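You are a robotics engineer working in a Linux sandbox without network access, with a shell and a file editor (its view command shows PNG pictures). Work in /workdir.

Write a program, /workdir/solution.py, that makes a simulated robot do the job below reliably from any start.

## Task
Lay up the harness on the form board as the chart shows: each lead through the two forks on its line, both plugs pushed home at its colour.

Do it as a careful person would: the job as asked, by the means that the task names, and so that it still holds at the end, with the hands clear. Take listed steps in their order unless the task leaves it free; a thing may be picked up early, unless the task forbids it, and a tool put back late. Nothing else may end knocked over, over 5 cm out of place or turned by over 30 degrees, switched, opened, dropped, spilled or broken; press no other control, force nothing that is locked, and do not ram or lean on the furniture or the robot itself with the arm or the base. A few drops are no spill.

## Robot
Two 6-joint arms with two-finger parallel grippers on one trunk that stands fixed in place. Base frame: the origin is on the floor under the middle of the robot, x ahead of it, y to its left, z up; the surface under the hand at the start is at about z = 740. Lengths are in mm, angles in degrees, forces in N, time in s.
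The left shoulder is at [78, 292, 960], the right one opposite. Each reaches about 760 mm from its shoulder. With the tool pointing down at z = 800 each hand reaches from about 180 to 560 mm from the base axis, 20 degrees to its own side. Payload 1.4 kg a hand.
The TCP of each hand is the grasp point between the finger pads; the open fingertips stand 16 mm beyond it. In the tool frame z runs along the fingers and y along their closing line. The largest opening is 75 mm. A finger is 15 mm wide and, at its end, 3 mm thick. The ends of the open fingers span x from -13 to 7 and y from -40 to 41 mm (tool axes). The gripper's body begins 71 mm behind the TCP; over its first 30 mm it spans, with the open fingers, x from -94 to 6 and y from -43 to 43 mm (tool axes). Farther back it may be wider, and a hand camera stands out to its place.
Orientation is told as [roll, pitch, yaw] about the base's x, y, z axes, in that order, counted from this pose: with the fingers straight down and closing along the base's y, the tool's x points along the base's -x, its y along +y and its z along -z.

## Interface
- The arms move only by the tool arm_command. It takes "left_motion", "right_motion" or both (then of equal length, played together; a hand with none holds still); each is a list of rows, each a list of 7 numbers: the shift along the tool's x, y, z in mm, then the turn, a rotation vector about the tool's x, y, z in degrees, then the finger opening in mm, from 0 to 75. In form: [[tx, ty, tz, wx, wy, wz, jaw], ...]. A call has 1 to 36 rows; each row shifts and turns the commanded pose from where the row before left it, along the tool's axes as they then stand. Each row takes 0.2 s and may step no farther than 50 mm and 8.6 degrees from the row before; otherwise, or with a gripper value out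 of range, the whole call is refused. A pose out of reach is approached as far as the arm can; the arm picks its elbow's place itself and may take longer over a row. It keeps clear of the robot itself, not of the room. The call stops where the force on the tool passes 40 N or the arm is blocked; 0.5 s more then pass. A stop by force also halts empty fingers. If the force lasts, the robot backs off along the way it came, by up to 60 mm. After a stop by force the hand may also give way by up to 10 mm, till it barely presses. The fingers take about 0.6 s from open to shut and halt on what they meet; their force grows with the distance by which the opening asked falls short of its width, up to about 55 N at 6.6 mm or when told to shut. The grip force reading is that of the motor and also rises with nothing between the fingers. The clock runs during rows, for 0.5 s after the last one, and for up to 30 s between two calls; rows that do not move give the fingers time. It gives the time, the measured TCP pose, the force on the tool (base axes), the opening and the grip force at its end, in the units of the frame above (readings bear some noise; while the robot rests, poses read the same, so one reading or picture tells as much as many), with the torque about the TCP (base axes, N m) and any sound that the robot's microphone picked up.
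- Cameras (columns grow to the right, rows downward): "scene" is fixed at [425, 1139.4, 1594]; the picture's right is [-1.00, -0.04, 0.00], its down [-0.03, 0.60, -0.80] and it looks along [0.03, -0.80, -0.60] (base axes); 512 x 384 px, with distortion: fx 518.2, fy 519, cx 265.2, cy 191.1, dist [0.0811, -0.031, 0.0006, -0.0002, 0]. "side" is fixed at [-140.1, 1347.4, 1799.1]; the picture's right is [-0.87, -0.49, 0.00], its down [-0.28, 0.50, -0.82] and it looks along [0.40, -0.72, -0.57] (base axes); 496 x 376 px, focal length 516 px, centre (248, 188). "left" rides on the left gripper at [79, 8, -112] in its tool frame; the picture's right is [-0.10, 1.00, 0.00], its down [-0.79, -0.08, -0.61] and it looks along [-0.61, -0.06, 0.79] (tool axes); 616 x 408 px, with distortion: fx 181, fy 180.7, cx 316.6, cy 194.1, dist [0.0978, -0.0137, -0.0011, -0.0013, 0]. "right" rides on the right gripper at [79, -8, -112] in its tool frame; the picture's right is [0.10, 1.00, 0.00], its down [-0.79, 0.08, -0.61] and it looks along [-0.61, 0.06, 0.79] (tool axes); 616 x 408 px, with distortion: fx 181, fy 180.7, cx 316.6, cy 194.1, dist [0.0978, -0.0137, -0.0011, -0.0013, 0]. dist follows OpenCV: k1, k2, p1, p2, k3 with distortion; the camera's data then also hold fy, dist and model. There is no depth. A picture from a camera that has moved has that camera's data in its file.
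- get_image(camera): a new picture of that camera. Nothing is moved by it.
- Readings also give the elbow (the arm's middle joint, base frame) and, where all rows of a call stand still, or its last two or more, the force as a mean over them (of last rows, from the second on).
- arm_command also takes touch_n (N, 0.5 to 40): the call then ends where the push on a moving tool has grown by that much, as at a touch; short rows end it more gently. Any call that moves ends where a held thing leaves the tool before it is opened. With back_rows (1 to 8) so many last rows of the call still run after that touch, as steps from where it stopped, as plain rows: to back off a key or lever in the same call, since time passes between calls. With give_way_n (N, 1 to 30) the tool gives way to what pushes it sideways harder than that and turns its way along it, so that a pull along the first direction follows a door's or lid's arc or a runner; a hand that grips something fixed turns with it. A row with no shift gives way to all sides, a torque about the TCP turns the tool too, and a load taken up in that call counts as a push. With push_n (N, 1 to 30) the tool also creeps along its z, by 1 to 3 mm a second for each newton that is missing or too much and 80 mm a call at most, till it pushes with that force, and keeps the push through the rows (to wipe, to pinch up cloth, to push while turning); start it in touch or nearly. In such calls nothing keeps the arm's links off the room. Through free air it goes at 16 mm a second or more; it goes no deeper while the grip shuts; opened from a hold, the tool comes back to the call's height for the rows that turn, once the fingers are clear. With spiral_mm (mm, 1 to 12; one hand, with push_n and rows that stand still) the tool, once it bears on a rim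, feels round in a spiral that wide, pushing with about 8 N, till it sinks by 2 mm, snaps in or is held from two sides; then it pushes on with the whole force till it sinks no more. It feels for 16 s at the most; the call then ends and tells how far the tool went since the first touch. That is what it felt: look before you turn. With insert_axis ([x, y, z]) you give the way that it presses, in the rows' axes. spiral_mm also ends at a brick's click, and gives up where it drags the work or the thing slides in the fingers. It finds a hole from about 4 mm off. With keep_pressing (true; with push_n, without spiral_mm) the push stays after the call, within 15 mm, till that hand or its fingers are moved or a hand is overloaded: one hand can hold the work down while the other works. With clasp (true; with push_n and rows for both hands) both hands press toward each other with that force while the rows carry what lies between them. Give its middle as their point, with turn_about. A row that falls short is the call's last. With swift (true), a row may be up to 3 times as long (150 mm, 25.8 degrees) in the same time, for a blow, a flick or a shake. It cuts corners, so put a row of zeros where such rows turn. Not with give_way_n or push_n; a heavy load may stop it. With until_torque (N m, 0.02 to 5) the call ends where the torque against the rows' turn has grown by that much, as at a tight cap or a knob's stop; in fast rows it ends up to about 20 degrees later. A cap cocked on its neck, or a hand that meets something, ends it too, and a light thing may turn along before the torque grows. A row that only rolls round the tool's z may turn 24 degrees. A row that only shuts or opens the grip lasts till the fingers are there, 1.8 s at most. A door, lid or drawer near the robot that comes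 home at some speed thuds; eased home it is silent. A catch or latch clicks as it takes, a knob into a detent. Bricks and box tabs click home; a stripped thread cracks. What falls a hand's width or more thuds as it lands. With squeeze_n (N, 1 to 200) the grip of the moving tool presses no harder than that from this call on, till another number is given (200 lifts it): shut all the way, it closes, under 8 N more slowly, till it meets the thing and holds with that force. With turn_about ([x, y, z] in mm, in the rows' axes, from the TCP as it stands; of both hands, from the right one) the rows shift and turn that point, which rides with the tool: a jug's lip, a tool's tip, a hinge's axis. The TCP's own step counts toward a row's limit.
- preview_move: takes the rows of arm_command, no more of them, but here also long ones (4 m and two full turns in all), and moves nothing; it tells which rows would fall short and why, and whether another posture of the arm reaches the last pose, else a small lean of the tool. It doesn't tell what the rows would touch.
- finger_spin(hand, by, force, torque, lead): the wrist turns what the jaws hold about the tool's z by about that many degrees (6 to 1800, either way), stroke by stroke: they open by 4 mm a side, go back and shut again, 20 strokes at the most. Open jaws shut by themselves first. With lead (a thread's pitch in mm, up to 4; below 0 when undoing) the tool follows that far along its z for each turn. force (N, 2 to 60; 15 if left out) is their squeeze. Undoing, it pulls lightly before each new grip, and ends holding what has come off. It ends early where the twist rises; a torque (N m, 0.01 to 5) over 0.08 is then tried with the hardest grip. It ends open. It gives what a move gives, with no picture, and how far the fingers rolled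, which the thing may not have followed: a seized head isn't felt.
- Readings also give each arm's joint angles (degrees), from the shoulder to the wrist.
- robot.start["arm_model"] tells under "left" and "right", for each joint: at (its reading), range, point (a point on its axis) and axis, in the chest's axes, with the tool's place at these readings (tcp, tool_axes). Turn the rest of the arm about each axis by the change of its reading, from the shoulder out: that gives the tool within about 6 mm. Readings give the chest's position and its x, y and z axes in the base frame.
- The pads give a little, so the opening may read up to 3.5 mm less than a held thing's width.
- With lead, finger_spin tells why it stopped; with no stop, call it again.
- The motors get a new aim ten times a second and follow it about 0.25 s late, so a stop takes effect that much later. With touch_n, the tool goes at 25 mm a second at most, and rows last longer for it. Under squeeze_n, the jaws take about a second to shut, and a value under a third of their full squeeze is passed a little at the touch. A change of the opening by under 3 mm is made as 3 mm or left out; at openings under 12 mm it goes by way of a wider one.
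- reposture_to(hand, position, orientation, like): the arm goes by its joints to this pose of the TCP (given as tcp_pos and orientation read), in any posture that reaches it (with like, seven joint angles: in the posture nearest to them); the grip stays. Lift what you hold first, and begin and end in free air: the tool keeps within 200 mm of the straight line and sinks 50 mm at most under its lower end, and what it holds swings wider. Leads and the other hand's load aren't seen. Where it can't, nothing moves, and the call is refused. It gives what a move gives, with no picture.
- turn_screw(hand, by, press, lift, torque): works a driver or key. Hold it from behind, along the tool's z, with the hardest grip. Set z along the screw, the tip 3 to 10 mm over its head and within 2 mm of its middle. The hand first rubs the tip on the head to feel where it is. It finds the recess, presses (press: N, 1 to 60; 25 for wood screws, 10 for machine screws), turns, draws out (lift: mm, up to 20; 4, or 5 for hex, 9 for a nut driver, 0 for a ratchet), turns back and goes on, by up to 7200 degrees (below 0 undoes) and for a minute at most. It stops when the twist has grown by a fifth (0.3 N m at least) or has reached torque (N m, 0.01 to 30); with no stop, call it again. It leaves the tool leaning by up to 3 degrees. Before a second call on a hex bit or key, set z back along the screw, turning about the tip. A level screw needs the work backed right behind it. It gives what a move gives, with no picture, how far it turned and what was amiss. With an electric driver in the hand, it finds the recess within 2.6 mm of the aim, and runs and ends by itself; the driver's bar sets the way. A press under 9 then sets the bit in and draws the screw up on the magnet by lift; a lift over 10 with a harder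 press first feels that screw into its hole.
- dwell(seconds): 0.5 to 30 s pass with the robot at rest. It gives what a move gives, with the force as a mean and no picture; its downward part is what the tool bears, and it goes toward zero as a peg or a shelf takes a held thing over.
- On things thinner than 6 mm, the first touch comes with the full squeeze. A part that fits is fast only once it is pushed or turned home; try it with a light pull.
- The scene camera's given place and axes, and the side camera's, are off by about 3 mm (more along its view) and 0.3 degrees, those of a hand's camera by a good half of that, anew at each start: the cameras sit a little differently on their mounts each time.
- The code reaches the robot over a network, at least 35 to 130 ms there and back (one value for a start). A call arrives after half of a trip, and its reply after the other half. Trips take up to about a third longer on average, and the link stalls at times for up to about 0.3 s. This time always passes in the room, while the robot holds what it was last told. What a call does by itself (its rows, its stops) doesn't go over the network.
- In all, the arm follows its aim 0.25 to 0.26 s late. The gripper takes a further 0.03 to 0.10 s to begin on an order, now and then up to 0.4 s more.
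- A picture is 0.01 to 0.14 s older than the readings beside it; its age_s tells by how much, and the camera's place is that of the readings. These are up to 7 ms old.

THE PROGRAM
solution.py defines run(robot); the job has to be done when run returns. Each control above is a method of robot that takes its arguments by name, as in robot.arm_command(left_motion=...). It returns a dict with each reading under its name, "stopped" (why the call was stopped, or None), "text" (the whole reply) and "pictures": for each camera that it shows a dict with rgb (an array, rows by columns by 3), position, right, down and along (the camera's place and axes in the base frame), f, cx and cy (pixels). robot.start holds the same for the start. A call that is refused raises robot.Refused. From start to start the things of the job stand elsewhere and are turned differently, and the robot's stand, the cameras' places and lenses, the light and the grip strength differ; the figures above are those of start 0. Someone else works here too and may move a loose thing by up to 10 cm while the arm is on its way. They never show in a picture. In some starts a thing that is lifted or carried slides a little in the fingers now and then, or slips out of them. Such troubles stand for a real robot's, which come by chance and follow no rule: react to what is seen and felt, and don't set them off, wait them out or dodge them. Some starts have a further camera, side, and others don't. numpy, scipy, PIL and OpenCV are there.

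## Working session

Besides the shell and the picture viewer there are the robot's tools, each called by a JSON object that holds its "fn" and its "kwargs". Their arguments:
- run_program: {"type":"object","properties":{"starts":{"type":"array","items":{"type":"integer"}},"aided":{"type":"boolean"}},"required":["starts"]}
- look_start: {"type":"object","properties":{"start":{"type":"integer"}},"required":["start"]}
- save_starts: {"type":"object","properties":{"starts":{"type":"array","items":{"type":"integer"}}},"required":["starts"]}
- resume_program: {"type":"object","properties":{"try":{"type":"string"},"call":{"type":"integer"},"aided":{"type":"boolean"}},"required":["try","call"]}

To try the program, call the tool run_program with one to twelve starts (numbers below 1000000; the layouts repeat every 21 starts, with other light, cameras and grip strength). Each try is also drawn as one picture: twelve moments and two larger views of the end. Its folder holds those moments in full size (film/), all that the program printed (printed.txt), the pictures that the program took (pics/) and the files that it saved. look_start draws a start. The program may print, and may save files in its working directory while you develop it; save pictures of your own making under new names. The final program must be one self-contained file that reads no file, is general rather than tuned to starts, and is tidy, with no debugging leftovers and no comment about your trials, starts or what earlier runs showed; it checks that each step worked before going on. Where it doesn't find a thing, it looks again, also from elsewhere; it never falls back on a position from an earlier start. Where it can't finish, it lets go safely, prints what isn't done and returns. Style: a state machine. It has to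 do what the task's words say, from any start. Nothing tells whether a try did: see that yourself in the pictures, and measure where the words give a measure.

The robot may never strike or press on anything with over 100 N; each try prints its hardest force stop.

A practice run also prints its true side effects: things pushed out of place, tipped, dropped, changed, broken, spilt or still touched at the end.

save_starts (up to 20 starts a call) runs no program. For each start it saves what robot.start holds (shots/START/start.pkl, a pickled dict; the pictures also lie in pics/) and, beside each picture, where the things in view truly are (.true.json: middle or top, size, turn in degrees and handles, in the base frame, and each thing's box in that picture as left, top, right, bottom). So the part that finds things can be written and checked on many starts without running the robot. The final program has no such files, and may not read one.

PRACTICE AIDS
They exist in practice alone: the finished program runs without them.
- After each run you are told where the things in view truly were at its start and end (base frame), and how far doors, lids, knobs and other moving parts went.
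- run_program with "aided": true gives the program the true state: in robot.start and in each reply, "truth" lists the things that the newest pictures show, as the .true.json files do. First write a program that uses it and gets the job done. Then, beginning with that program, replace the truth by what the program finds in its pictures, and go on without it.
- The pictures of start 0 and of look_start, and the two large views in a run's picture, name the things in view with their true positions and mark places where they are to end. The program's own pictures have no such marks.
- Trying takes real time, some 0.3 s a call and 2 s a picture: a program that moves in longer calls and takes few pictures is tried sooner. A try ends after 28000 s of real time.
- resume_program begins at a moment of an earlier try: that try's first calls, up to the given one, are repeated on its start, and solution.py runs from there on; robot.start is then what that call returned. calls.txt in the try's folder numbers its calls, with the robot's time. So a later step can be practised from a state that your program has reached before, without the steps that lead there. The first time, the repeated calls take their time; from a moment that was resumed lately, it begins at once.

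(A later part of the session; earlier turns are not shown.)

```bash
cd /workdir; cat src/a_*.py src/b_*.py src/c_*.py
```

```text
import contextlib
import itertools

import cv2
import numpy as np
from scipy.spatial.transform import Rotation

# ---------------------------------------------------------------- poses (4 x 4, mm and degrees)

X, Y, Z = np.eye(3)
DOWN = np.diag([-1.0, 1.0, -1.0])


def turn(vector):
    """Rotation matrix of a rotation vector in degrees."""
    return cv2.Rodrigues(np.radians(np.asarray(vector, float)))[0]


def turn_of(matrix):
    return np.degrees(Rotation.from_matrix(matrix).as_rotvec())


def pose(position=(0, 0, 0), rotation=np.eye(3)):
    out = np.eye(4)
    out[:3, :3], out[:3, 3] = rotation, position
    return out


def inv(t):
    return pose(-t[:3, :3].T @ t[:3, 3], t[:3, :3].T)


def apply(t, points):
    return np.asarray(points, float) @ t[:3, :3].T + t[:3, 3]


def shifted(t, shift):
    return pose(t[:3, 3] + shift, t[:3, :3])


def nudged(t, step):
    """The pose shifted by step[:3] and turned about its own origin by step[3:], in outer axes."""
    return pose(t[:3, 3] + step[:3], turn(step[3:]) @ t[:3, :3])


def step_between(a, b):
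    """The step that nudges a to b."""
    return np.r_[b[:3, 3] - a[:3, 3], turn_of(b[:3, :3] @ a[:3, :3].T)]


def norm(v):
    return np.linalg.norm(v, axis=-1)


def unit(v):
    v = np.asarray(v, float)
    return v / np.maximum(norm(v), 1e-9)[..., None]


def ray_hits_boxes(origins, directions, boxes, reach=np.inf):
    """Whether each ray meets one of the axis-parallel boxes (n, 2, 3) within reach times its direction."""
    d = np.where(np.abs(directions) < 1e-9, 1e-9, directions)[:, None]
    o = np.broadcast_to(origins, directions.shape)[:, None]
    t0, t1 = (boxes[None, :, 0] - o) / d, (boxes[None, :, 1] - o) / d
    enter, leave = np.minimum(t0, t1).max(2), np.maximum(t0, t1).min(2)
    return ((leave > np.maximum(enter, 0)) & (enter < reach)).any(1)


# ---------------------------------------------------------------- the arms' kinematics

JOINT_RANGE = np.array([[-148, 173], [-88, 118], [2, 175], [-88, 88], [2, 178], [-118, 118]], float)
SHOULDER_OUT, UPPER_ARM, FOREARM, WRIST = 20.0, 264.0, np.array([245.0, 0, 60.0]), 74.0
HAND = np.array([-44.0, 0, -166.3])
FOREARM_LENGTH = float(norm(FOREARM))
FOREARM_ANGLE = float(np.degrees(np.arctan2(FOREARM[2], FOREARM[0])))
FULL_STRETCH = UPPER_ARM + FOREARM_LENGTH
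FINGERTIP, FINGER_EDGE, WIDEST = 16.0, 5.5, 75.0


class Chain:
    """Forward and inverse kinematics of one arm."""

    def __init__(self, base, mirror):
        self.base, self.mirror = np.asarray(base, float), mirror

    def frames(self, q):
        """Points and axes of the six joints, and the tool's pose."""
        m = self.mirror
        axes = (m * Z, Y, Y, Y, -m * X, -m * Z)
        links = (SHOULDER_OUT * X, UPPER_ARM * Z, FOREARM, -WRIST * Z, 0 * Z, HAND)
        p, r, points, directions = self.base, np.eye(3), [], []
        for axis, angle, link in zip(axes, q - np.array([0, 0, 90, 90, 90, 0]), links):
            points.append(p)
            directions.append(r @ axis)
            r = r @ turn(axis * angle)
            p = p + r @ link
        return np.array(points), np.array(directions), pose(p, r @ DOWN)

    def forward(self, q):
        return self.frames(q)[2]

    def jacobian(self, q, point=None):
        """Motion of a point on the tool (mm) and the tool's turn (degrees) for a degree of each joint."""
        points, axes, tool = self.frames(q)
        point = tool[:3, 3] if point is None else point
        return np.hstack([np.radians(np.cross(axes, point - points)), axes]).T

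    def solve(self, tool):
        """Joint angles for a pose, and how far the wrist stands from the shoulder."""
        r = tool[:3, :3] @ DOWN
        wrist = tool[:3, 3] - r @ HAND - self.base
        heading = np.degrees(np.arctan2(wrist[1], wrist[0]))
        back = turn(-heading * Z)
        m = back @ r
        pitch, side, roll = np.degrees([np.arctan2(m[0, 2], m[2, 2]), -np.arcsin(np.clip(m[1, 2], -1, 1)),
                                        np.arctan2(m[1, 0], m[1, 1])])
        w = back @ wrist + turn(pitch * Y) @ (WRIST * Z) - SHOULDER_OUT * X
        stretch = np.hypot(w[0], w[2])
        cosine = (stretch ** 2 - UPPER_ARM ** 2 - FOREARM_LENGTH ** 2) / (2 * UPPER_ARM * FOREARM_LENGTH)
        bend = np.arccos(np.clip(cosine, -1, 1))
        lead = np.arctan2(FOREARM_LENGTH * np.sin(bend), UPPER_ARM + FOREARM_LENGTH * np.cos(bend))
        q2, q3 = np.degrees(np.arctan2(w[0], w[2]) - lead), np.degrees(bend) + FOREARM_ANGLE
        return np.array([self.mirror * heading, q2, q3, pitch + 180 - q2 - q3,
                         90 - self.mirror * side, -self.mirror * roll]), stretch

    def margin(self, tool):
        """How well a pose lies in reach: the least travel that a joint, or the stretched arm, has to spare."""
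        q, stretch = self.solve(tool)
        return min((FULL_STRETCH - stretch) / 2.5, np.min(q - JOINT_RANGE[:, 0]), np.min(JOINT_RANGE[:, 1] - q))


# ---------------------------------------------------------------- the form board and the plugs
# Board frame: origin in the middle of the board's top, y along it towards the socket strip.

COLOURS = ("red", "green", "blue", "yellow")
BOARD_HALF = np.array([104.8, 329.6])
BOARD_THICKNESS = 12.0
HOUSING_HEIGHT, HOUSING_DEPTH, HOUSING_HALF_WIDTH, STRIP_HALF_WIDTH = 38.0, 34.0, 20.0, 88.0
HOLE_HEIGHT, HOLE_HALF = 20.0, (7.3, 4.7)
FORKS = np.array([[0.0, 120.0], [40.0, -20.0], [-40.0, -20.0]])
# For each line: its socket in the strip, its second fork, its single socket, and its offset in the forks.
LINES = {"red": ((22, 269.8), 1, (78, -170.2), 5.0), "blue": ((-66, 269.8), 1, (28, -280.2), 1.6),
         "yellow": ((66, 269.8), 2, (-26, -260.2), -1.7), "green": ((-22, 269.8), 2, (-78, -150.2), -5.3)}
HOUSINGS = np.array([[(-STRIP_HALF_WIDTH, 269.8, 0), (STRIP_HALF_WIDTH, 269.8 + HOUSING_DEPTH, HOUSING_HEIGHT)]]
                    + [[(x - HOUSING_HALF_WIDTH, y - HOUSING_DEPTH, 0), (x + HOUSING_HALF_WIDTH, y, HOUSING_HEIGHT)]
                       for _, _, (x, y), _ in LINES.values()])

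# Plug frame: origin in the middle of the body, y towards the nose, z through the broad face.
BODY_HALF, NOSE_LENGTH = np.array([10.0, 14.0, 7.5]), 12.0
BOOT, NOSE_TIP = -(BODY_HALF[1] + 4) * Y, (BODY_HALF[1] + NOSE_LENGTH) * Y
# The body, the nose up to its chamfer, and the boot; and the dark face of the nose's tip.
PLUG_BOXES = np.array([[-BODY_HALF, BODY_HALF], [(-7, 14, -4.5), (7, 24.5, 4.5)], [(-4.5, -28, -4.5), (4.5, -14, 4.5)]])
BODY_ROUNDING, NOSE_ROUNDING, TIP_HALF = 1.4, 0.1, (4.0, 2.5)
# From the middle of one plug's body to the other's.
LEAD_LENGTH = {"red": 486.0, "green": 466.0, "blue": 611.0, "yellow": 591.0}


def board_marks():
    """Points on the board's lines and edges: place, way along, way to the marked side, kind, colour."""
    marks = []

    def stroke(a, b, side, kind, colour, count, margin):
        a, b = np.asarray(a, float), np.asarray(b, float)
        for t in np.linspace(margin, 1 - margin, count):
            marks.append((a + (b - a) * t, unit(b - a), side, kind, colour))

    def rectangle(middle, u, v, inward, kind, colour, counts, margin=0.2):
        for a, b, count in ((u, v, counts[0]), (-u, v, counts[0]), (v, u, counts[1]), (-v, u, counts[1])):
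            stroke(middle + a - b, middle + a + b, -inward * unit(a), kind, colour, count, margin)

    rectangle(0 * Z, BOARD_HALF[0] * X, BOARD_HALF[1] * Y, 1, "rim", "white", (60, 24), 0.02)
    for colour, (a, fork, b, offset) in LINES.items():
        line = [a, (a[0], a[1] - 36), FORKS[0] + (offset, 0), FORKS[fork] + (0.9 * offset, 0), (b[0], b[1] + 36), b]
        for i, (count, margin) in enumerate(((4, 0.15), (10, 0.22), (10, 0.18), (12, 0.15), (4, 0.15))):
            stroke([*line[i], 0], [*line[i + 1], 0], X, "line", colour, count, margin)
        for (x, y), way in ((a, 1), (b, -1)):
            rectangle(np.array([x, y + 11.2 * way, HOUSING_HEIGHT + 0.3]), 13.05 * X, 9.1 * Y, 1, "label", colour, (5, 7))
            rectangle(np.array([x, y, HOLE_HEIGHT]), HOLE_HALF[0] * X, HOLE_HALF[1] * Z, -1, "hole", "grey", (3, 3))
    for fork, angle in itertools.product(FORKS, np.arange(16) * 22.5 + 11):
        out = turn(angle * Z) @ X
        marks.append((np.r_[fork, 0.8] + 16 * out, np.cross(Z, out), out, "foot", "white"))
    return [np.array(column) for column in zip(*marks)]


MARK_POINT, MARK_ALONG, MARK_SIDE, MARK_KIND, MARK_COLOUR = board_marks()


# ---------------------------------------------------------------- pictures

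def sample(image, points):
    """Bilinear values of an image at pixel positions of any shape (..., 2)."""
    flat = np.asarray(points, np.float32).reshape(-1, 2)
    count = len(flat)
    grid = np.resize(flat, (count // 1000 + 1, 1000, 2)) if count else np.zeros((1, 1, 2), np.float32)
    values = cv2.remap(image, grid, None, cv2.INTER_LINEAR, borderMode=cv2.BORDER_REPLICATE)
    return values.reshape(-1, *image.shape[2:])[:count].reshape(*np.shape(points)[:-1], *image.shape[2:])


def best_peaks(response, offsets, floor, spread):
    """For each row the strongest peak near offset 0: its offset, and whether there is one."""
    mid, before, after = response[:, 1:-1], response[:, :-2], response[:, 2:]
    worth = np.where((mid >= before) & (mid > after) & (mid > np.reshape(floor, (-1, 1))), mid, 0)
    worth = worth * np.exp(-0.5 * (offsets[1:-1] / spread) ** 2)
    i, rows = worth.argmax(1), np.arange(len(worth))
    b, m, a = before[rows, i], mid[rows, i], after[rows, i]
    fine = 0.5 * (b - a) / np.minimum(b - 2 * m + a, -1e-9)
    return offsets[i + 1] + np.clip(fine, -1, 1) * (offsets[1] - offsets[0]), worth[rows, i] > 0


def robust_step(residuals, state, centre, weights, scale):
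    """One Gauss-Newton step on residuals(state), drawn towards centre; gives the new state and its covariance."""
    r = residuals(state)
    jac = np.stack([(residuals(state + 0.01 * e) - r) / 0.01 for e in np.eye(len(state))], 1)
    w = 4 / (1 + (r / scale) ** 2) ** 2
    covariance = np.linalg.inv(jac.T @ (jac * w[:, None]) + np.diag(weights))
    return state - covariance @ (jac.T @ (w * r) + weights * (state - centre)), covariance


class View:
    """A picture with its camera. The camera's pose (x right, y down, z along) is refined against the board."""

    def __init__(self, picture, white=None):
        u, _, vt = np.linalg.svd(np.array([picture["right"], picture["down"], picture["along"]], float).T)
        self.camera = pose(picture["position"], u @ vt)
        self.focal = np.array([picture["f"], picture.get("fy", picture["f"])], float)
        self.centre = np.array([picture["cx"], picture["cy"]], float)
        self.dist = np.asarray(picture.get("dist", np.zeros(5)), float)
        rgb = np.asarray(picture["rgb"], np.float32)
        self.size = np.array(rgb.shape[1::-1])
        if white is None:
            least = rgb.min(2)
            white = np.median(rgb[least >= np.percentile(least, 97)], 0)
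        self.white = white
        self.raw, self.rgb = rgb, rgb / np.asarray(white, np.float32)
        r, g, b = self.rgb.transpose(2, 0, 1)
        self.maps = {"red": np.maximum(0, r - g - 0.25 * np.maximum(g - b, 0)) / 0.6,
                     "green": np.maximum(0, g - r - 0.4 * np.maximum(b - g, 0)) / 0.35,
                     "blue": np.maximum(0, b - g - 0.08) / 0.4,
                     "yellow": np.maximum(0, np.minimum(r, g) - b) / 0.65,
                     "white": self.rgb.min(2), "grey": self.rgb.mean(2)}
        self.blocked, self.fingers = np.zeros(rgb.shape[:2], bool), np.zeros(rgb.shape[:2], np.float32)
        self.purities = {}

    def purity(self, colour):
        """From 0 to 1, how surely each pixel has a lead's colour, be it lit or shaded."""
        if colour not in self.purities:
            r, g, b = self.rgb.transpose(2, 0, 1)
            lead, low, high = {"red": (r - np.maximum(g, b) - 2 * np.maximum(g - b - 0.05, 0), 0.2, 0.45),
                               "green": (g - np.maximum(r, b), 0.1, 0.3),
                               "blue": (b - np.maximum(r, g), 0.27, 0.42),
                               "yellow": (np.minimum(r, g) - b - np.abs(r - 1.1 * g), 0.15, 0.4)}[colour]
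            self.purities[colour] = np.clip((lead / (self.rgb.max(2) + 0.06) - low) / (high - low), 0, 1)
        return self.purities[colour]

    def project(self, points, camera=None):
        camera = self.camera if camera is None else camera
        q = (np.asarray(points, float) - camera[:3, 3]) @ camera[:3, :3]
        depth = np.maximum(q[..., 2], 1e-3)
        x, y = np.clip(q[..., 0] / depth, -3, 3), np.clip(q[..., 1] / depth, -3, 3)
        k1, k2, p1, p2, k3 = self.dist
        r2 = x * x + y * y
        radial = 1 + r2 * (k1 + r2 * (k2 + r2 * k3))
        uv = np.stack([x * radial + 2 * p1 * x * y + p2 * (r2 + 2 * x * x),
                       y * radial + p1 * (r2 + 2 * y * y) + 2 * p2 * x * y], -1) * self.focal + self.centre
        corner = np.sum((self.size / 2 / self.focal) ** 2)
        return np.where(((q[..., 2] < 5) | (r2 > 1.2 * corner))[..., None], -1e3, uv)

    def rays(self, pixels):
        matrix = np.array([[self.focal[0], 0, self.centre[0]], [0, self.focal[1], self.centre[1]], [0, 0, 1]])
        xy = cv2.undistortPoints(np.asarray(pixels, float).reshape(-1, 1, 2), matrix, self.dist)[:, 0]
        return np.c_[xy, np.ones(len(xy))] @ self.camera[:3, :3].T

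    def open_at(self, pixels, border=3):
        """Whether pixels lie in the picture and clear of the robot."""
        inside = np.all((pixels > border) & (pixels < self.size - 1 - border), -1)
        u, v = np.moveaxis(np.clip(np.round(pixels), 0, self.size - 1).astype(int), -1, 0)
        return inside & ~self.blocked[v, u]

    def block_gripper(self):
        """Marks the hand's own dark fingers and body in a hand camera's picture."""
        zone = np.zeros(self.blocked.shape, np.uint8)
        outline = np.array([(-62, -32), (62, -32), (168, 70), (100, 215), (-100, 215), (-168, 70)])
        cv2.fillPoly(zone, [np.round(outline * self.focal / 181 + self.centre).astype(np.int32)], 1)
        smooth = cv2.blur(self.rgb, (3, 3))
        dark = (smooth.max(2) < 0.36) & (np.ptp(smooth, axis=2) < 0.06)
        self.fingers = cv2.morphologyEx(zone & dark, cv2.MORPH_OPEN, np.ones((3, 3), np.uint8)).astype(np.float32)
        self.blocked = cv2.dilate(self.fingers.astype(np.uint8), np.ones((5, 5), np.uint8)) > 0

    # ---- the board

    def match_board(self, camera, span):
        """Looks across each visible mark for its line or edge. The camera is given in the board's frame."""
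        uv = self.project(MARK_POINT, camera)
        along = unit(self.project(MARK_POINT + MARK_ALONG, camera) - uv)
        normal = along[:, ::-1] * (-1, 1)
        scale = np.sum((self.project(MARK_POINT + MARK_SIDE, camera) - uv) * normal, 1)
        normal, scale = normal * np.sign(scale)[:, None], np.abs(scale)
        sight = camera[:3, 3] - MARK_POINT
        use = self.open_at(uv) & (scale > 0.12) & (scale < 20)
        use &= ~ray_hits_boxes(MARK_POINT, sight, HOUSINGS + [[1.0], [-1.0]], 1)
        use &= ~((MARK_KIND == "hole") & ((sight[:, 1] * MARK_POINT[:, 1] > 0) | (scale < 0.7)))
        use &= ~((MARK_KIND == "foot") & (scale < 0.6))
        index = np.flatnonzero(use)
        offsets = np.arange(-span - 4, span + 4.01, 0.5)
        points = uv[index, None] + offsets[:, None] * normal[index, None]
        profiles = np.zeros(points.shape[:2], np.float32)
        for colour in set(MARK_COLOUR[index]):
            rows = MARK_COLOUR[index] == colour
            profiles[rows] = sample(self.maps[colour], points[rows])
        is_line = MARK_KIND[index] == "line"
        inner = offsets[7:-7]
        sigma = np.where(is_line, np.clip(1.3 * scale[index], 0.75, 3), 1.0)[:, None, None]
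        s = (offsets[None, None] - inner[None, :, None]) / sigma
        kernel = np.where(is_line[:, None, None], 0.2 * (1 - s * s), 0.5 * s) * np.exp(-0.5 * s * s) / sigma
        response = np.einsum("nij,nj->ni", kernel - kernel.mean(2, keepdims=True), profiles)
        floor = np.where(is_line, 0.035, np.where(np.isin(MARK_KIND[index], ("hole", "foot")), 0.1, 0.22))
        found, ok = best_peaks(response, inner, floor, 0.8 * span)
        return index[ok], (uv[index] + found[:, None] * normal[index])[ok], normal[index][ok], len(index)

    def coarse_turn(self, frame, mount, extent):
        """The turn of the camera's carrier that lays the board's coloured marks best on their colours."""
        coloured = np.isin(MARK_COLOUR, COLOURS)
        points = (MARK_POINT + 3 * MARK_SIDE * (MARK_KIND == "label")[:, None])[coloured]
        layer = np.array([COLOURS.index(c) for c in MARK_COLOUR[coloured]])
        distance = np.stack([cv2.distanceTransform((self.maps[c] < 0.35).astype(np.uint8), cv2.DIST_L2, 3)
                             for c in COLOURS])
        best = np.zeros(3)
        for stride, count in ((2.0, int(np.ceil(extent / 2))), (1.0, 1)):
            near = np.exp(-0.5 * (np.minimum(distance, 99) / (2.5 * stride)) ** 2)
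            scores = []
            for cell in itertools.product(range(-count, count + 1), repeat=3):
                angles = best + stride * np.array(cell)
                uv = self.project(points, nudged(frame, np.r_[0, 0, 0, angles]) @ mount)
                seen = self.open_at(uv, 0)
                u, v = np.round(uv[seen]).astype(int).T
                scores.append((near[layer[seen], v, u].sum() + 0.5 * np.sum(~seen) - 0.05 * angles @ angles, *angles))
            best = np.array(max(scores)[1:])
        return best

    def fit_board(self, frame, mount, spread, start=np.zeros(6), spans=(9, 7, 5, 3, 2.5, 2.5)):
        """Refines frame (in the board's frame), which carries the camera at mount.

        Gives the step found, its covariance, and the counts of marks that fit and that should show."""
        state, weights = np.array(start, float), 1 / np.asarray(spread, float) ** 2
        covariance, fitting, shown = np.diag(1 / weights), 0, 0
        for span in spans:
            index, found, normal, shown = self.match_board(nudged(frame, state) @ mount, span)
            if len(index) < 12:
                return state, covariance, 0, shown

            def residuals(x):
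                return np.sum((self.project(MARK_POINT[index], nudged(frame, x) @ mount) - found) * normal, 1)

            for _ in range(3):
                state, covariance = robust_step(residuals, state, 0, weights, span / 2.5)
            fitting = int(np.sum(np.abs(residuals(state)) < 0.7))
        return state, covariance, fitting, shown

    # ---- plugs

    def plug_edges(self, plug, board):
        """Points (plug frame) on the plug's visible edges, their pixels, normals there, and which are creases.

        A normal points out of the outline, or across a crease towards the shaded face."""
        eye, up = apply(inv(plug), self.camera[:3, 3]), plug[2, :3]
        tip = NOSE_TIP + TIP_HALF[1] * np.sign(eye[2]) * Z
        edges = [(tip + t * X, X, Y, 0 * Y, 0, True) for t in np.linspace(-TIP_HALF[0], TIP_HALF[0], 8)]
        for (low, high), rounding, ways in zip(PLUG_BOXES, (BODY_ROUNDING, NOSE_ROUNDING), ((0, 1, 2), (1,))):
            middle, half = (low + high) / 2, (high - low) / 2
            for k, si, sj in itertools.product(ways, (-1, 1), (-1, 1)):
                ni, nj, way = si * np.eye(3)[k - 1], sj * np.eye(3)[k - 2], np.eye(3)[k]
                edge = middle + (ni + nj) * half
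                facings = np.array([ni, nj]) @ unit(eye - edge)
                inner = facings.min() > 0.2 and abs((ni - nj) @ up) > 0.5
                if inner or facings[0] * facings[1] < 0:
                    outward = (ni - nj) * np.sign((nj - ni) @ up) if inner else ni + nj
                    edges += [(edge + t * way, way, outward, ni + nj, rounding, inner)
                              for t in np.linspace(1.5 - half[k], half[k] - 1.5, int(half[k] * 0.7) + 1)]
        points, along, outward, corner, rounding, crease = map(np.array, zip(*edges))
        across = unit(np.cross(along, eye - points))
        across *= np.sign(np.sum(across * outward, 1))[:, None]
        free = ~ray_hits_boxes(points + 1.5 * unit(eye - points), eye - points, PLUG_BOXES)
        for gap in (0.5, 2.0):
            free &= crease | ~ray_hits_boxes(eye, points + gap * across - eye, PLUG_BOXES)
        points = points + rounding[:, None] * np.where(crease[:, None], -0.3 * corner, across - corner)
        on_board = apply(inv(board) @ plug, points)
        free &= ~ray_hits_boxes(on_board, apply(inv(board), self.camera[:3, 3]) - on_board, HOUSINGS + [[-1.5], [1.5]], 1)
        uv = self.project(apply(plug, points))
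        normal = unit(self.project(apply(plug, points + along)) - uv)[:, ::-1] * (-1, 1)
        normal *= np.sign(np.sum((self.project(apply(plug, points + across)) - uv) * normal, 1))[:, None]
        free &= np.all((uv > 3) & (uv < self.size - 4), 1)
        for side in (-1.5, 1.5):
            free &= sample(self.fingers, uv + side * normal) < 0.5 + (side > 0)
        return points[free], uv[free], normal[free], crease[free]

    def match_plug(self, plug, board, colour, span):
        """Looks across the plug's outline for the edge of its colour, and across its creases for a step of shade."""
        points, uv, normal, crease = self.plug_edges(plug, board)
        uv = uv + 0.7 * normal * ~crease[:, None]
        offsets = np.arange(-span - 3, span + 3.01, 0.5)
        lines = uv[:, None] + offsets[:, None] * normal[:, None]
        pure = sample(self.purity(colour), lines)
        s = offsets[None] - offsets[5:-5, None]
        falling = (-0.5 * s * np.exp(-0.5 * s * s)).T
        shading = np.log(sample(self.rgb, lines).max(2) + 0.1) @ (-s * np.exp(-s * s)).T
        shading *= pure @ np.abs(falling) > np.where(points[:, 1:2] < NOSE_TIP[1], 1.3, 0.7)
        response = np.where(crease[:, None], 3 * shading, pure @ falling)
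        found, ok = best_peaks(response, offsets[5:-5], 0.35, 0.8 * span)
        edge = uv + found[:, None] * normal
        close = np.arange(-2.5, 2.51, 0.25)
        for _ in range(3):
            colours = sample(self.rgb, edge[:, None] + close[:, None] * normal[:, None])
            own, other = colours[:, :3].mean(1), colours[:, -3:].mean(1)
            share = np.einsum("nij,nj->ni", colours - other[:, None], own - other) / (norm(own - other)[:, None] ** 2 + 1e-6)
            edge += (np.clip((np.clip(share, -0.1, 1.1).mean(1) - 0.5) * 5.25, -1, 1) * ~crease)[:, None] * normal
        ok &= ~crease | (span < 5)
        return points[ok], edge[ok], normal[ok], ~crease[ok], np.sum(~crease)

    def fit_plug(self, board, colour, guess, spread, pivot=np.zeros(3), spans=(8, 6, 4, 3, 2.5, 2.5)):
        """Refines a plug's pose by its edges, within spread along and about its own axes through pivot.

        Gives the pose and the share of the outline that fits."""
        def moved(x):
            return guess @ nudged(pose(pivot), x[:6]) @ pose(-pivot)

        state, weights, share = np.zeros(7), 1 / np.r_[spread, 0.6] ** 2, 0.0
        for span in spans:
            points, found, normal, outline, shown = self.match_plug(moved(state), board, colour, span)
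            if np.sum(outline) < 8:
                return guess, 0.0

            def residuals(x):
                return np.sum((self.project(apply(moved(x), points)) - found) * normal, 1) + x[6] * outline

            for _ in range(3):
                state, _ = robust_step(residuals, state, 0, weights, span / 2.2)
            share = np.sum(np.abs(residuals(state)[outline]) < 0.8) / max(shown, 20)
        return moved(state), share


def fingertips(views, mount, opening):
    """The point between the open fingers' tips (tool frame), or None unless both have shown against the board."""
    brightest, view, pixels, zoom = np.max([v.maps["grey"] for v in views], 0), views[0], [], 4
    window = np.stack(np.meshgrid(np.arange(-12 * zoom, 12 * zoom), np.arange(-8 * zoom, 12 * zoom)), -1) / zoom
    for side in (-1, 1):
        grid = view.project([FINGER_EDGE, side * (opening / 2 + 1.5), FINGERTIP], mount) + window
        patch = sample(brightest, grid)
        ground = np.median(patch[:8 * zoom])
        finger = patch < (ground + patch.min()) / 2
        top = len(finger) - np.argmax(finger[::-1].sum(1) < 2 * zoom)
        tip = finger[top:top + 3 * zoom]
        if ground < 0.6 or len(tip) < 3 * zoom or np.ptp(np.nonzero(tip)[1]) > 8 * zoom:
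            return None
        pixels.append(grid[top:top + 3 * zoom][tip].mean(0))
    rays = view.rays(pixels) @ view.camera[:3, :3] @ mount[:3, :3].T
    lengths = np.linalg.lstsq(np.c_[-rays[0], rays[1]], (opening + 1.5) * Y, rcond=None)[0]
    return mount[:3, 3] + lengths @ rays / 2
```

```bash
cd /workdir; cat src/d_*.py src/e_*.py
```

```text
# ---------------------------------------------------------------- the arms

CAMERA_MOUNT = {"left": pose((79.2, 8.1, -112.3), turn((-28.46, -31.37, 91.75))),
                "right": pose((78.6, -8.0, -112.5), turn((-30.59, -27.72, 81.12)))}
# Where fingertips() puts the tips when a camera sits exactly on its mount.
TIPS_SEEN = np.array([6.5, 0.0, 9.0])
# N m for a radian, and the share of a joint's give that its motor doesn't read.
JOINT_STIFFNESS = np.array([73.0, 73.0, 73.0, 9.5, 9.5, 9.5])
JOINT_FLEX = np.array([0.1, 0.1, 0.1, 0.055, 0.055, 0.055])
# How far friction lets each joint trail its command, in degrees.
JOINT_PLAY = np.array([0.16, 0.75, 0.36, 0.25, 0.33, 0.25])


class PoseError:
    """Gaussian-process estimate of the step from a hand's read pose to its true one, learnt from board sightings."""

    def __init__(self, chain):
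        self.chain, self.sightings, self.weights = chain, [], None

    def describe(self, read, moment):
        q = self.chain.solve(read)[0]
        jac = self.chain.jacobian(q)
        basis = np.zeros((6, 21))
        basis[3:, :6] = 2.0 * jac[3:]
        basis[:, 6:12] = 0.3 * jac
        basis[:3, 12:15], basis[3:, 15:18] = 8.0 * np.eye(3), 0.4 * np.eye(3)
        basis[:3, 18:] = 1.5 * read[:3, :3]
        place = np.r_[read[:3, 3], 150 * read[:3, 0], 250 * read[:3, 2]]
        return basis, place, moment

    @staticmethod
    def kernel(first, second):
        (basis_a, place_a, time_a), (basis_b, place_b, time_b) = (map(np.array, zip(*s)) for s in (first, second))
        far = norm(place_a[:, None] - place_b[None])
        smooth = np.exp(-0.5 * (far / 250) ** 2)
        local = np.exp(-far / 60 - np.abs(time_a[:, None] - time_b[None]) / 12)
        return (basis_a.reshape(-1, 21) @ basis_b.reshape(-1, 21).T
                + np.kron(smooth, np.diag([4, 4, 4, 0.5, 0.5, 0.5])) + np.kron(local, np.diag([1, 1, 1, 0.1, 0.1, 0.1])))

    def add(self, read, moment, step, covariance):
        self.sightings.append((self.describe(read, moment), step, covariance))
        if len(self.sightings) > 36:
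            places = np.array([s[0][1] for s in self.sightings])
            gaps = norm(places[:, None] - places[None]) + 1e6 * np.tri(len(places))
            del self.sightings[int(gaps[:-6].min(1).argmin())]
        self.known = [s[0] for s in self.sightings]
        gram = self.kernel(self.known, self.known)
        for i, (_, _, noise) in enumerate(self.sightings):
            gram[6 * i:6 * i + 6, 6 * i:6 * i + 6] += noise + 1e-4 * np.eye(6)
        self.inverse = np.linalg.inv(gram)
        self.weights = self.inverse @ np.concatenate([s[1] for s in self.sightings])

    def predict(self, read, moment, with_spread=False):
        here = [self.describe(read, moment)]
        if self.weights is None:
            step, covariance = np.zeros(6), self.kernel(here, here)
        else:
            link = self.kernel(here, self.known)
            step = link @ self.weights
            covariance = self.kernel(here, here) - link @ self.inverse @ link.T if with_spread else None
        return (step, np.sqrt(np.abs(np.diag(covariance)))) if with_spread else step


class Arm:
    """One arm: what it reads, what it was last told, and where its tool truly is."""

    def __init__(self, side, start):
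        joints = start["arm_model"][side]["point"]
        base = np.array(start["chest position"]) + [joints[0][0], joints[0][1], joints[1][2]]
        self.side, self.mount, self.outward = side, CAMERA_MOUNT[side], Y if side == "left" else -Y
        self.chain = Chain(base, 1 if side == "right" else -1)
        self.error = PoseError(self.chain)
        self.take(start)
        self.command, self.jaw, self.adrift = self.read, WIDEST, True
        self.sag, self.sense = np.zeros(6), np.zeros(6)

    def take(self, reply):
        angles = Rotation.from_euler("xyz", reply[self.side + "_orientation"], degrees=True)
        self.read = pose(reply[self.side + "_tcp_pos"], angles.as_matrix() @ DOWN)
        self.q = np.delete(reply[self.side + "_joint angles"], 2)
        self.force = np.array(reply[self.side + "_contact_force"])  # trace
        self.width, self.time = reply[self.side + "_gripper_width"], reply["time"]

    @property
    def tool(self):
        return nudged(self.read, self.error.predict(self.read, self.time))

    def as_read(self, tool):
        """The pose that the arm reads when its tool truly stands at the given one."""
        return nudged(tool, -self.error.predict(tool, self.time))

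    @property
    def aim(self):
        """The commanded joint angles."""
        return self.chain.solve(self.command)[0]

    def command_for(self, angles):
        low, high = (JOINT_RANGE + [0.7, -0.7]).T
        return self.chain.forward(np.clip(angles, np.maximum(low, [-360, -360, FOREARM_ANGLE + 12, -360, 0, -360]), high))

    def path(self, start, goal, count):
        """Joint angles from one read pose to another: along a straight line, or directly where that is out of reach."""
        step, shares = step_between(start, goal), np.arange(1, count + 1) / count
        q0, q1 = self.chain.solve(start)[0], self.chain.solve(goal)[0]
        poses = [nudged(start, step * share) for share in shares]
        angles = [self.chain.solve(p)[0] for p in poses]
        if np.abs(np.diff([q0] + angles, axis=0)).max() < 20 and all(self.chain.margin(p) > 1 for p in poses):
            return angles
        return [q0 + (q1 - q0) * share for share in shares]

    def course(self, angles):
        """Commands that take the joints through rows of angles, each joint led by its sag and its play."""
        commands, before = [], self.q
        for q in angles:
            moving = np.abs(q - before) > 0.15
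            self.sense, before = np.where(moving, np.sign(q - before), self.sense), np.where(moving, q, before)
            commands.append(self.command_for(q + self.sag + JOINT_PLAY * self.sense))
        return commands

    def yield_to(self, force, point):
        """How far the soft joints give (degrees) when a point of the tool presses with a force."""
        lever = self.chain.jacobian(self.q, apply(self.read, point))[:3] / np.radians(1) / 1000
        return np.degrees(lever.T @ force / JOINT_STIFFNESS)

    def joint_step(self, step, point):
        """The change of the joints that moves a point of the tool by a small step; the sticky shoulder rests."""
        weights = np.array([1, 1, 1, 0.6, 0.6, 0.6])
        jac = self.chain.jacobian(self.q, apply(self.read, point)) * weights[:, None]
        return np.linalg.solve(jac.T @ jac + np.diag([0.02, 1e4, 0.05, 0.02, 0.02, 0.02]), jac.T @ (weights * step))


class Rig:
    """The robot's two arms and its cameras."""

    def __init__(self, robot):
        self.robot = robot
        self.arms = [Arm(side, robot.start) for side in ("left", "right")]
        self.board, self.snapped = None, False
        self.fixed = {name: None for name in ("scene", "side") if name in robot.start["pictures"]}

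    def play(self, paths):
        """Sends each arm its list of commanded poses; tells whether all rows ran.

        After a stop, the robot goes on from where it has come to rest."""
        length = max(len(p) for p in paths.values())
        stages = [{arm: arm.command for arm in paths}]
        for i in range(length):
            before = stages[-1]
            steps = {arm: step_between(before[arm], path[min(i, len(path) - 1)]) for arm, path in paths.items()}
            count = int(max(max(norm(s[:3]) / 48, norm(s[3:]) / 8.4) for s in steps.values())) + 1
            stages += [{arm: nudged(before[arm], steps[arm] * (k + 1) / count) for arm in paths} for k in range(count)]
        for first in range(1, len(stages), 36):
            motions = {}
            for arm in paths:
                rows = motions[arm.side + "_motion"] = []
                for stage in stages[first:first + 36]:
                    step = inv(arm.command) @ stage[arm]
                    rows.append([*step[:3, 3].tolist(), *turn_of(step[:3, :3]).tolist(), float(arm.jaw)])
                    arm.command = stage[arm]
            if not self.send(**motions):
                self.send(**{arm.side + "_motion": [[0, 0, 0, 0, 0, 0, float(arm.jaw)]] * 4 for arm in paths})
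                for arm in paths:
                    arm.command, arm.sag, arm.adrift = arm.read, np.zeros(6), True
                return False
        return True

    def send(self, **motions):
        reply = self.robot.arm_command(**motions)
        self.snapped |= "snap" in str(reply.get("heard"))
        for arm in self.arms:
            arm.take(reply)
        return not reply["stopped"] and "out of reach" not in reply["text"]

    def reposture(self, arm, angles):
        """Sends an arm by its joints to given angles. That also settles its command, which a stop leaves adrift."""
        command = arm.command_for(angles)
        orientation = Rotation.from_matrix(command[:3, :3] @ DOWN).as_euler("xyz", degrees=True)
        try:
            reply = self.robot.reposture_to(hand=arm.side, position=command[:3, 3].tolist(), orientation=orientation.tolist(),
                                            like=np.insert(angles, 2, 0).tolist())
        except self.robot.Refused as e:
            trace("refused", None, e)
            return
        arm.take(reply)
        arm.adrift = bool(reply["stopped"])
        arm.command, arm.sag = arm.read if arm.adrift else command, np.zeros(6)

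    def move(self, *stages, stride=30.0, touching=False):
        """Takes the tools through stages, each a true pose for one arm or both; in free air, notes how they sag."""
        arms = [arm for arm in self.arms if any(arm in stage for stage in stages)]
        for arm in arms:
            if arm.adrift and not touching:
                self.reposture(arm, arm.chain.solve(arm.read)[0])
        places = {arm: arm.read for arm in arms}
        angles = {arm: [arm.chain.solve(arm.read)[0]] * 2 for arm in arms}
        for stage in stages:
            goals = {**places, **{arm: arm.as_read(tool) for arm, tool in stage.items()}}
            steps = [step_between(places[arm], goals[arm]) for arm in arms]
            count = int(max(max(norm(s[:3]), 4.5 * norm(s[3:])) for s in steps) / stride) + 1
            for arm in arms:
                angles[arm] += arm.path(places[arm], goals[arm], count)
            places = goals
        paths = {}
        for arm in arms:
            rows = np.array(angles[arm] + 2 * angles[arm][-1:])
            paths[arm] = arm.course((rows[:-2] + 2 * rows[1:-1] + rows[2:]) / 4 if stride > 8 else rows[2:-1])
        done = self.play(paths)
        for arm in arms:
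            if done and not touching:
                arm.sag = np.clip((arm.sag + arm.aim - arm.q - JOINT_PLAY * arm.sense) / 2, -2, 2)
                trace("settle", None, f"{arm.side} sag {arm.sag}")
        return done

    def travel(self, arm, tool):
        """Brings an empty hand over the fittings to a pose."""
        def raised(t):
            return shifted(t, max(0, self.board[2, 3] + 100 - t[2, 3]) * Z)

        near = norm((tool - arm.tool)[:2, 3]) < 25
        stages = [{arm: tool}] if near else [{arm: raised(arm.tool)}, {arm: raised(tool)}, {arm: tool}]
        return self.move(*stages, stride=20 if near else 40)

    def shift_joints(self, arm, *changes):
        """Turns the joints by small angles in turn, taking up the play of those that change their way."""
        aim, commands = arm.aim, []
        for change in changes:
            sense = np.where(np.abs(change) > 0.07, np.sign(change), arm.sense)
            change, arm.sense = change + 0.85 * JOINT_PLAY * (sense - arm.sense), sense
            rows = max(2, int(np.abs(change).max() / 3) + 1)
            commands += [arm.command_for(aim + change * min(1, (i + 1) / rows)) for i in range(rows + 1)]
            aim = aim + change
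        return self.play({arm: commands})

    def set_jaws(self, openings, rows=4):
        for arm, opening in openings.items():
            arm.jaw = opening
        return self.play({arm: [arm.command] * rows for arm in openings})

    def picture(self, camera):
        return View(self.robot.get_image(camera=camera)["pictures"][camera])

    def overview(self, name):
        """A picture from a fixed camera, placed as the board has shown it to stand."""
        view = self.picture(name)
        if self.fixed[name] is not None:
            view.camera = self.fixed[name]
        return view

    def shoot(self, arm):
        """A picture from a hand at rest, with the pose and the time that the arm read then."""
        for _ in range(4):
            view, before = self.picture(arm.side), arm.read
            view.read = arm.read = view.camera @ inv(CAMERA_MOUNT[arm.side])
            if norm((arm.read - before)[:3, 3]) < 1.5:
                break
            trace("moving", None, (arm.read - before)[:3, 3])
        view.time = arm.time
        view.block_gripper()
        return view

    def place(self, arm, view, loaded=False):
        """Sets a hand's picture right by the board, where that shows; an unloaded arm learns its error from it."""
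        step, spread = arm.error.predict(view.read, view.time, True)
        spread = 2 * spread + [1, 1, 1, 0.3, 0.3, 0.3]
        if loaded:
            flex = arm.chain.jacobian(arm.q) @ (JOINT_FLEX * (arm.q - arm.aim))
            step, spread = step + flex, spread + 0.3 * np.abs(flex)
        frame = inv(self.board) @ nudged(view.read, step)

        def starts():
            if spread[3:].max() < 2.5:
                yield np.zeros(6)
            yield np.r_[0, 0, 0, view.coarse_turn(frame, arm.mount, np.clip(1.5 * spread[3:].max(), 2, 8))]
            yield from (np.r_[shift, 0, 0, 0] for shift in (5 * Y, -5 * Y, 5 * X, -5 * X))

        fits = []
        for start in starts():
            fits.append(view.fit_board(frame, arm.mount, spread, start))
            if fits[-1][2] > 0.7 * fits[-1][3]:
                break
        state, covariance, fitting, shown = max(fits, key=lambda fit: fit[2] - 0.3 * fit[3])
        view.placed = fitting >= 25 and fitting > 0.5 * shown
        view.doubt = np.sqrt(covariance[2, 2]) if view.placed else spread[2] / 2
        view.counts = fitting, shown  # trace
        view.tool = self.board @ nudged(frame, state) if view.placed else nudged(view.read, step)
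        if view.placed and not loaded:
            arm.error.add(view.read, view.time, step_between(view.read, view.tool), covariance)
        view.camera = view.tool @ arm.mount
        return view

    def look(self, arm, loaded=False):
        return self.place(arm, self.shoot(arm), loaded)

    def park(self, *arms):
        """Takes empty hands out of the way, each to its own side."""
        for arm in arms:
            tool = pose(np.array([400, 0, 930]) + 300 * arm.outward, turn(-90 * arm.outward[1] * Z) @ DOWN)
            if not (self.travel(arm, tool) or self.travel(arm, tool)):
                self.reposture(arm, arm.chain.solve(tool)[0])


# ---------------------------------------------------------------- grips, reach and clearance

BOOT_WIDTH, FORK_HEIGHT, FORK_HALF_GAP = 7.0, 55.0, 11.5
OBSTACLES = np.vstack([HOUSINGS, [[(-BOARD_HALF[0], -BOARD_HALF[1], -40), (BOARD_HALF[0], BOARD_HALF[1], 0)]],
                       [[(x - 21, y - 5, 0), (x + 21, y + 5, FORK_HEIGHT)] for x, y in FORKS]])


def hand_spheres(opening):
    """Centres (tool frame) and radii that outline the fingers, the gripper's body, its camera and its motor."""
    spheres = []
    for z in (16, 11, 5, -3, -12, -22, -33, -44, -55, -66):
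        thickness = np.interp(-z, (-16, 12, 41, 66), (3, 8.5, 21, 28))
        for x, y in itertools.product(np.linspace(z - 22, FINGER_EDGE, 2 + (16 - z) // 12), (1, 0, -1)):
            spheres.append((x, y * (opening / 2 + thickness), z, 0))
    spheres += [(x, y, -79, 8) for x in np.linspace(-86, -2, 6) for y in np.linspace(-37, 37, 5)]
    spheres += [(86, 0, -120, 38), (35, 0, -135, 25), (-44, 0, -125, 42)]
    spheres = np.array(spheres, float)
    return spheres[:, :3], spheres[:, 3]


HAND_CENTRES, HAND_RADII = hand_spheres(14)


def boot_grip(roll, tilt):
    """The tool's pose in the plug's frame: fingers shut on the round boot, their straight edge behind the body."""
    lean = np.radians([abs(roll), tilt])
    rotation = turn(roll * Y) @ turn(-tilt * X) @ np.array([[0, 1, 0], [1, 0, 0], [0, 0, -1.0]])
    beyond = (BODY_HALF[2] - 1 - (BOOT_WIDTH / 2 + 3) * np.sin(lean[0])) / np.cos(lean[0]) - 6 * abs(np.sin(lean[1]))
    edge = np.array([0, -BODY_HALF[1] - (BODY_HALF[2] if tilt > 0 else beyond) * abs(np.tan(lean[1])), 0])
    return pose(edge - rotation @ [FINGER_EDGE, 0, FINGERTIP - max(beyond, 3.5)], rotation)


def clearance(chain, board, tool):
    """How far the hand and wrist keep from the board's fittings and the table; the fingertips may come closer."""
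    joints = chain.frames(chain.solve(tool)[0])[0]
    centres = apply(inv(board), np.vstack([apply(tool, HAND_CENTRES), joints[3:5], (joints[2] + 2 * joints[3]) / 3]))
    gaps = np.maximum(OBSTACLES[:, 0] - centres[:, None], centres[:, None] - OBSTACLES[:, 1])
    distance = norm(np.maximum(gaps, 0)) + np.minimum(gaps.max(2), 0)
    lying = centres[:, 2] + BOARD_THICKNESS
    tips = np.r_[HAND_CENTRES[:, 2] > 0, False, False, False]
    on_board = gaps[:, len(HOUSINGS), :2].max(1) < -4
    distance[tips & on_board, len(HOUSINGS)] += 8
    lying[tips] += 8
    return float(np.min(np.minimum(distance.min(1), lying) - np.r_[HAND_RADII, 50, 45, 40]))


def room(arm, board, tool):
    """How comfortably an arm stands at a pose: below 0 where it can't reach or would touch something."""
    reach = arm.chain.margin(arm.as_read(tool)) - 3
    return reach if reach < 0 else min(reach, 4 * (clearance(arm.chain, board, tool) - 1.5))


def plan_grip(arm, board, plug, stops=()):
    """The easiest grip on a lying plug that also serves at the stops (plug poses): its cost and the grip, or None."""
    best, plug = None, shifted(plug, (board[2, 3] + rest_height(apply(inv(board), plug[:3, 3])) + BODY_HALF[2] - plug[2, 3]) * Z)
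    rolls, tilts = range(-65, 66, 5), (0, 10, -10) if stops else range(-30, 31, 10)
    if stops:
        serving = [abs(r) for r in rolls if all(room(arm, board, stop @ boot_grip(r, 0)) > 6 for stop in stops)]
        rolls = [r for r in rolls if abs(r) <= max(20, min(serving, default=40))]
    for cost, roll, tilt in sorted((abs(r) + max(0, abs(r) - 30) + 1.5 * abs(t), r, t) for r in rolls for t in tilts):
        if best and cost >= best[0]:
            break
        grip, rooms = boot_grip(roll, tilt), []
        for place in (plug, shifted(plug, 50 * Z), *stops):
            rooms.append(room(arm, board, place @ grip))
            if rooms[-1] < 0:
                break
        cost += 1.5 * max(0, 10 - min(rooms)) + 1.5 * max(0, 18 - min(rooms[2:], default=18))
        if min(rooms) >= 0 and (not best or cost < best[0]):
            best = cost, grip
    return best


def leanings(arm, point):
    """Tool poses at a point, with the camera to the outside: upright first, then pointing ever more away from the shoulder."""
    way = point - arm.chain.base
    heading = turn(np.degrees(np.arctan2(way[1], way[0])) * Z)
    return [pose(point, heading @ turn(-lean * Y) @ turn(-90 * arm.outward[1] * Z) @ DOWN) for lean in range(0, 140, 5)]


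def reaching(arm, point):
    """The most upright pose that brings a tool to a point with ease."""
    return max(leanings(arm, point), key=lambda tool: min(arm.chain.margin(tool), 14))


def fingering(arm, board, point):
    """The most upright pose that sets the fingertips on a point, clear of the fittings; None where there is none."""
    tool = max((tool @ pose(-FINGERTIP * Z) for tool in leanings(arm, point)), key=lambda tool: min(room(arm, board, tool), 6))
    return tool if room(arm, board, tool) > -1 else None


def within_reach(arm, point):
    """The point itself, or the nearest one at its height that the arm reaches."""
    for share in np.arange(1, 0.3, -0.025):
        nearer = point + (arm.chain.base - point) * (1 - share, 1 - share, 0)
        if arm.chain.margin(reaching(arm, nearer)) > 9:
            break
    return nearer


def facing(position, way):
    """A level plug's pose with its nose pointing that way."""
    return pose(position, turn(np.degrees(np.arctan2(-way[0], way[1])) * Z))


def socket_poses(colour):
    """Poses (board frame) of a lead's two plugs when they are home."""
    a, _, b, _ = LINES[colour]
    return (facing([a[0], a[1] - BODY_HALF[1], HOLE_HEIGHT], Y), facing([b[0], b[1] + BODY_HALF[1], HOLE_HEIGHT], -Y))


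def laying_poses(colour):
    """Poses (board frame) of a lead's plugs that let it sag into both its forks."""
    first, second = (np.r_[FORKS[i], 0] for i in (0, LINES[colour][1]))
    inward = 4 * np.sign(second[0]) * X
    way = unit(second - first - 2 * inward)
    a = first + inward - 95 * way
    return facing(a + 42 * Z, -way), facing(a + (LEAD_LENGTH[colour] - 10) * way + 52 * Z, way)
```

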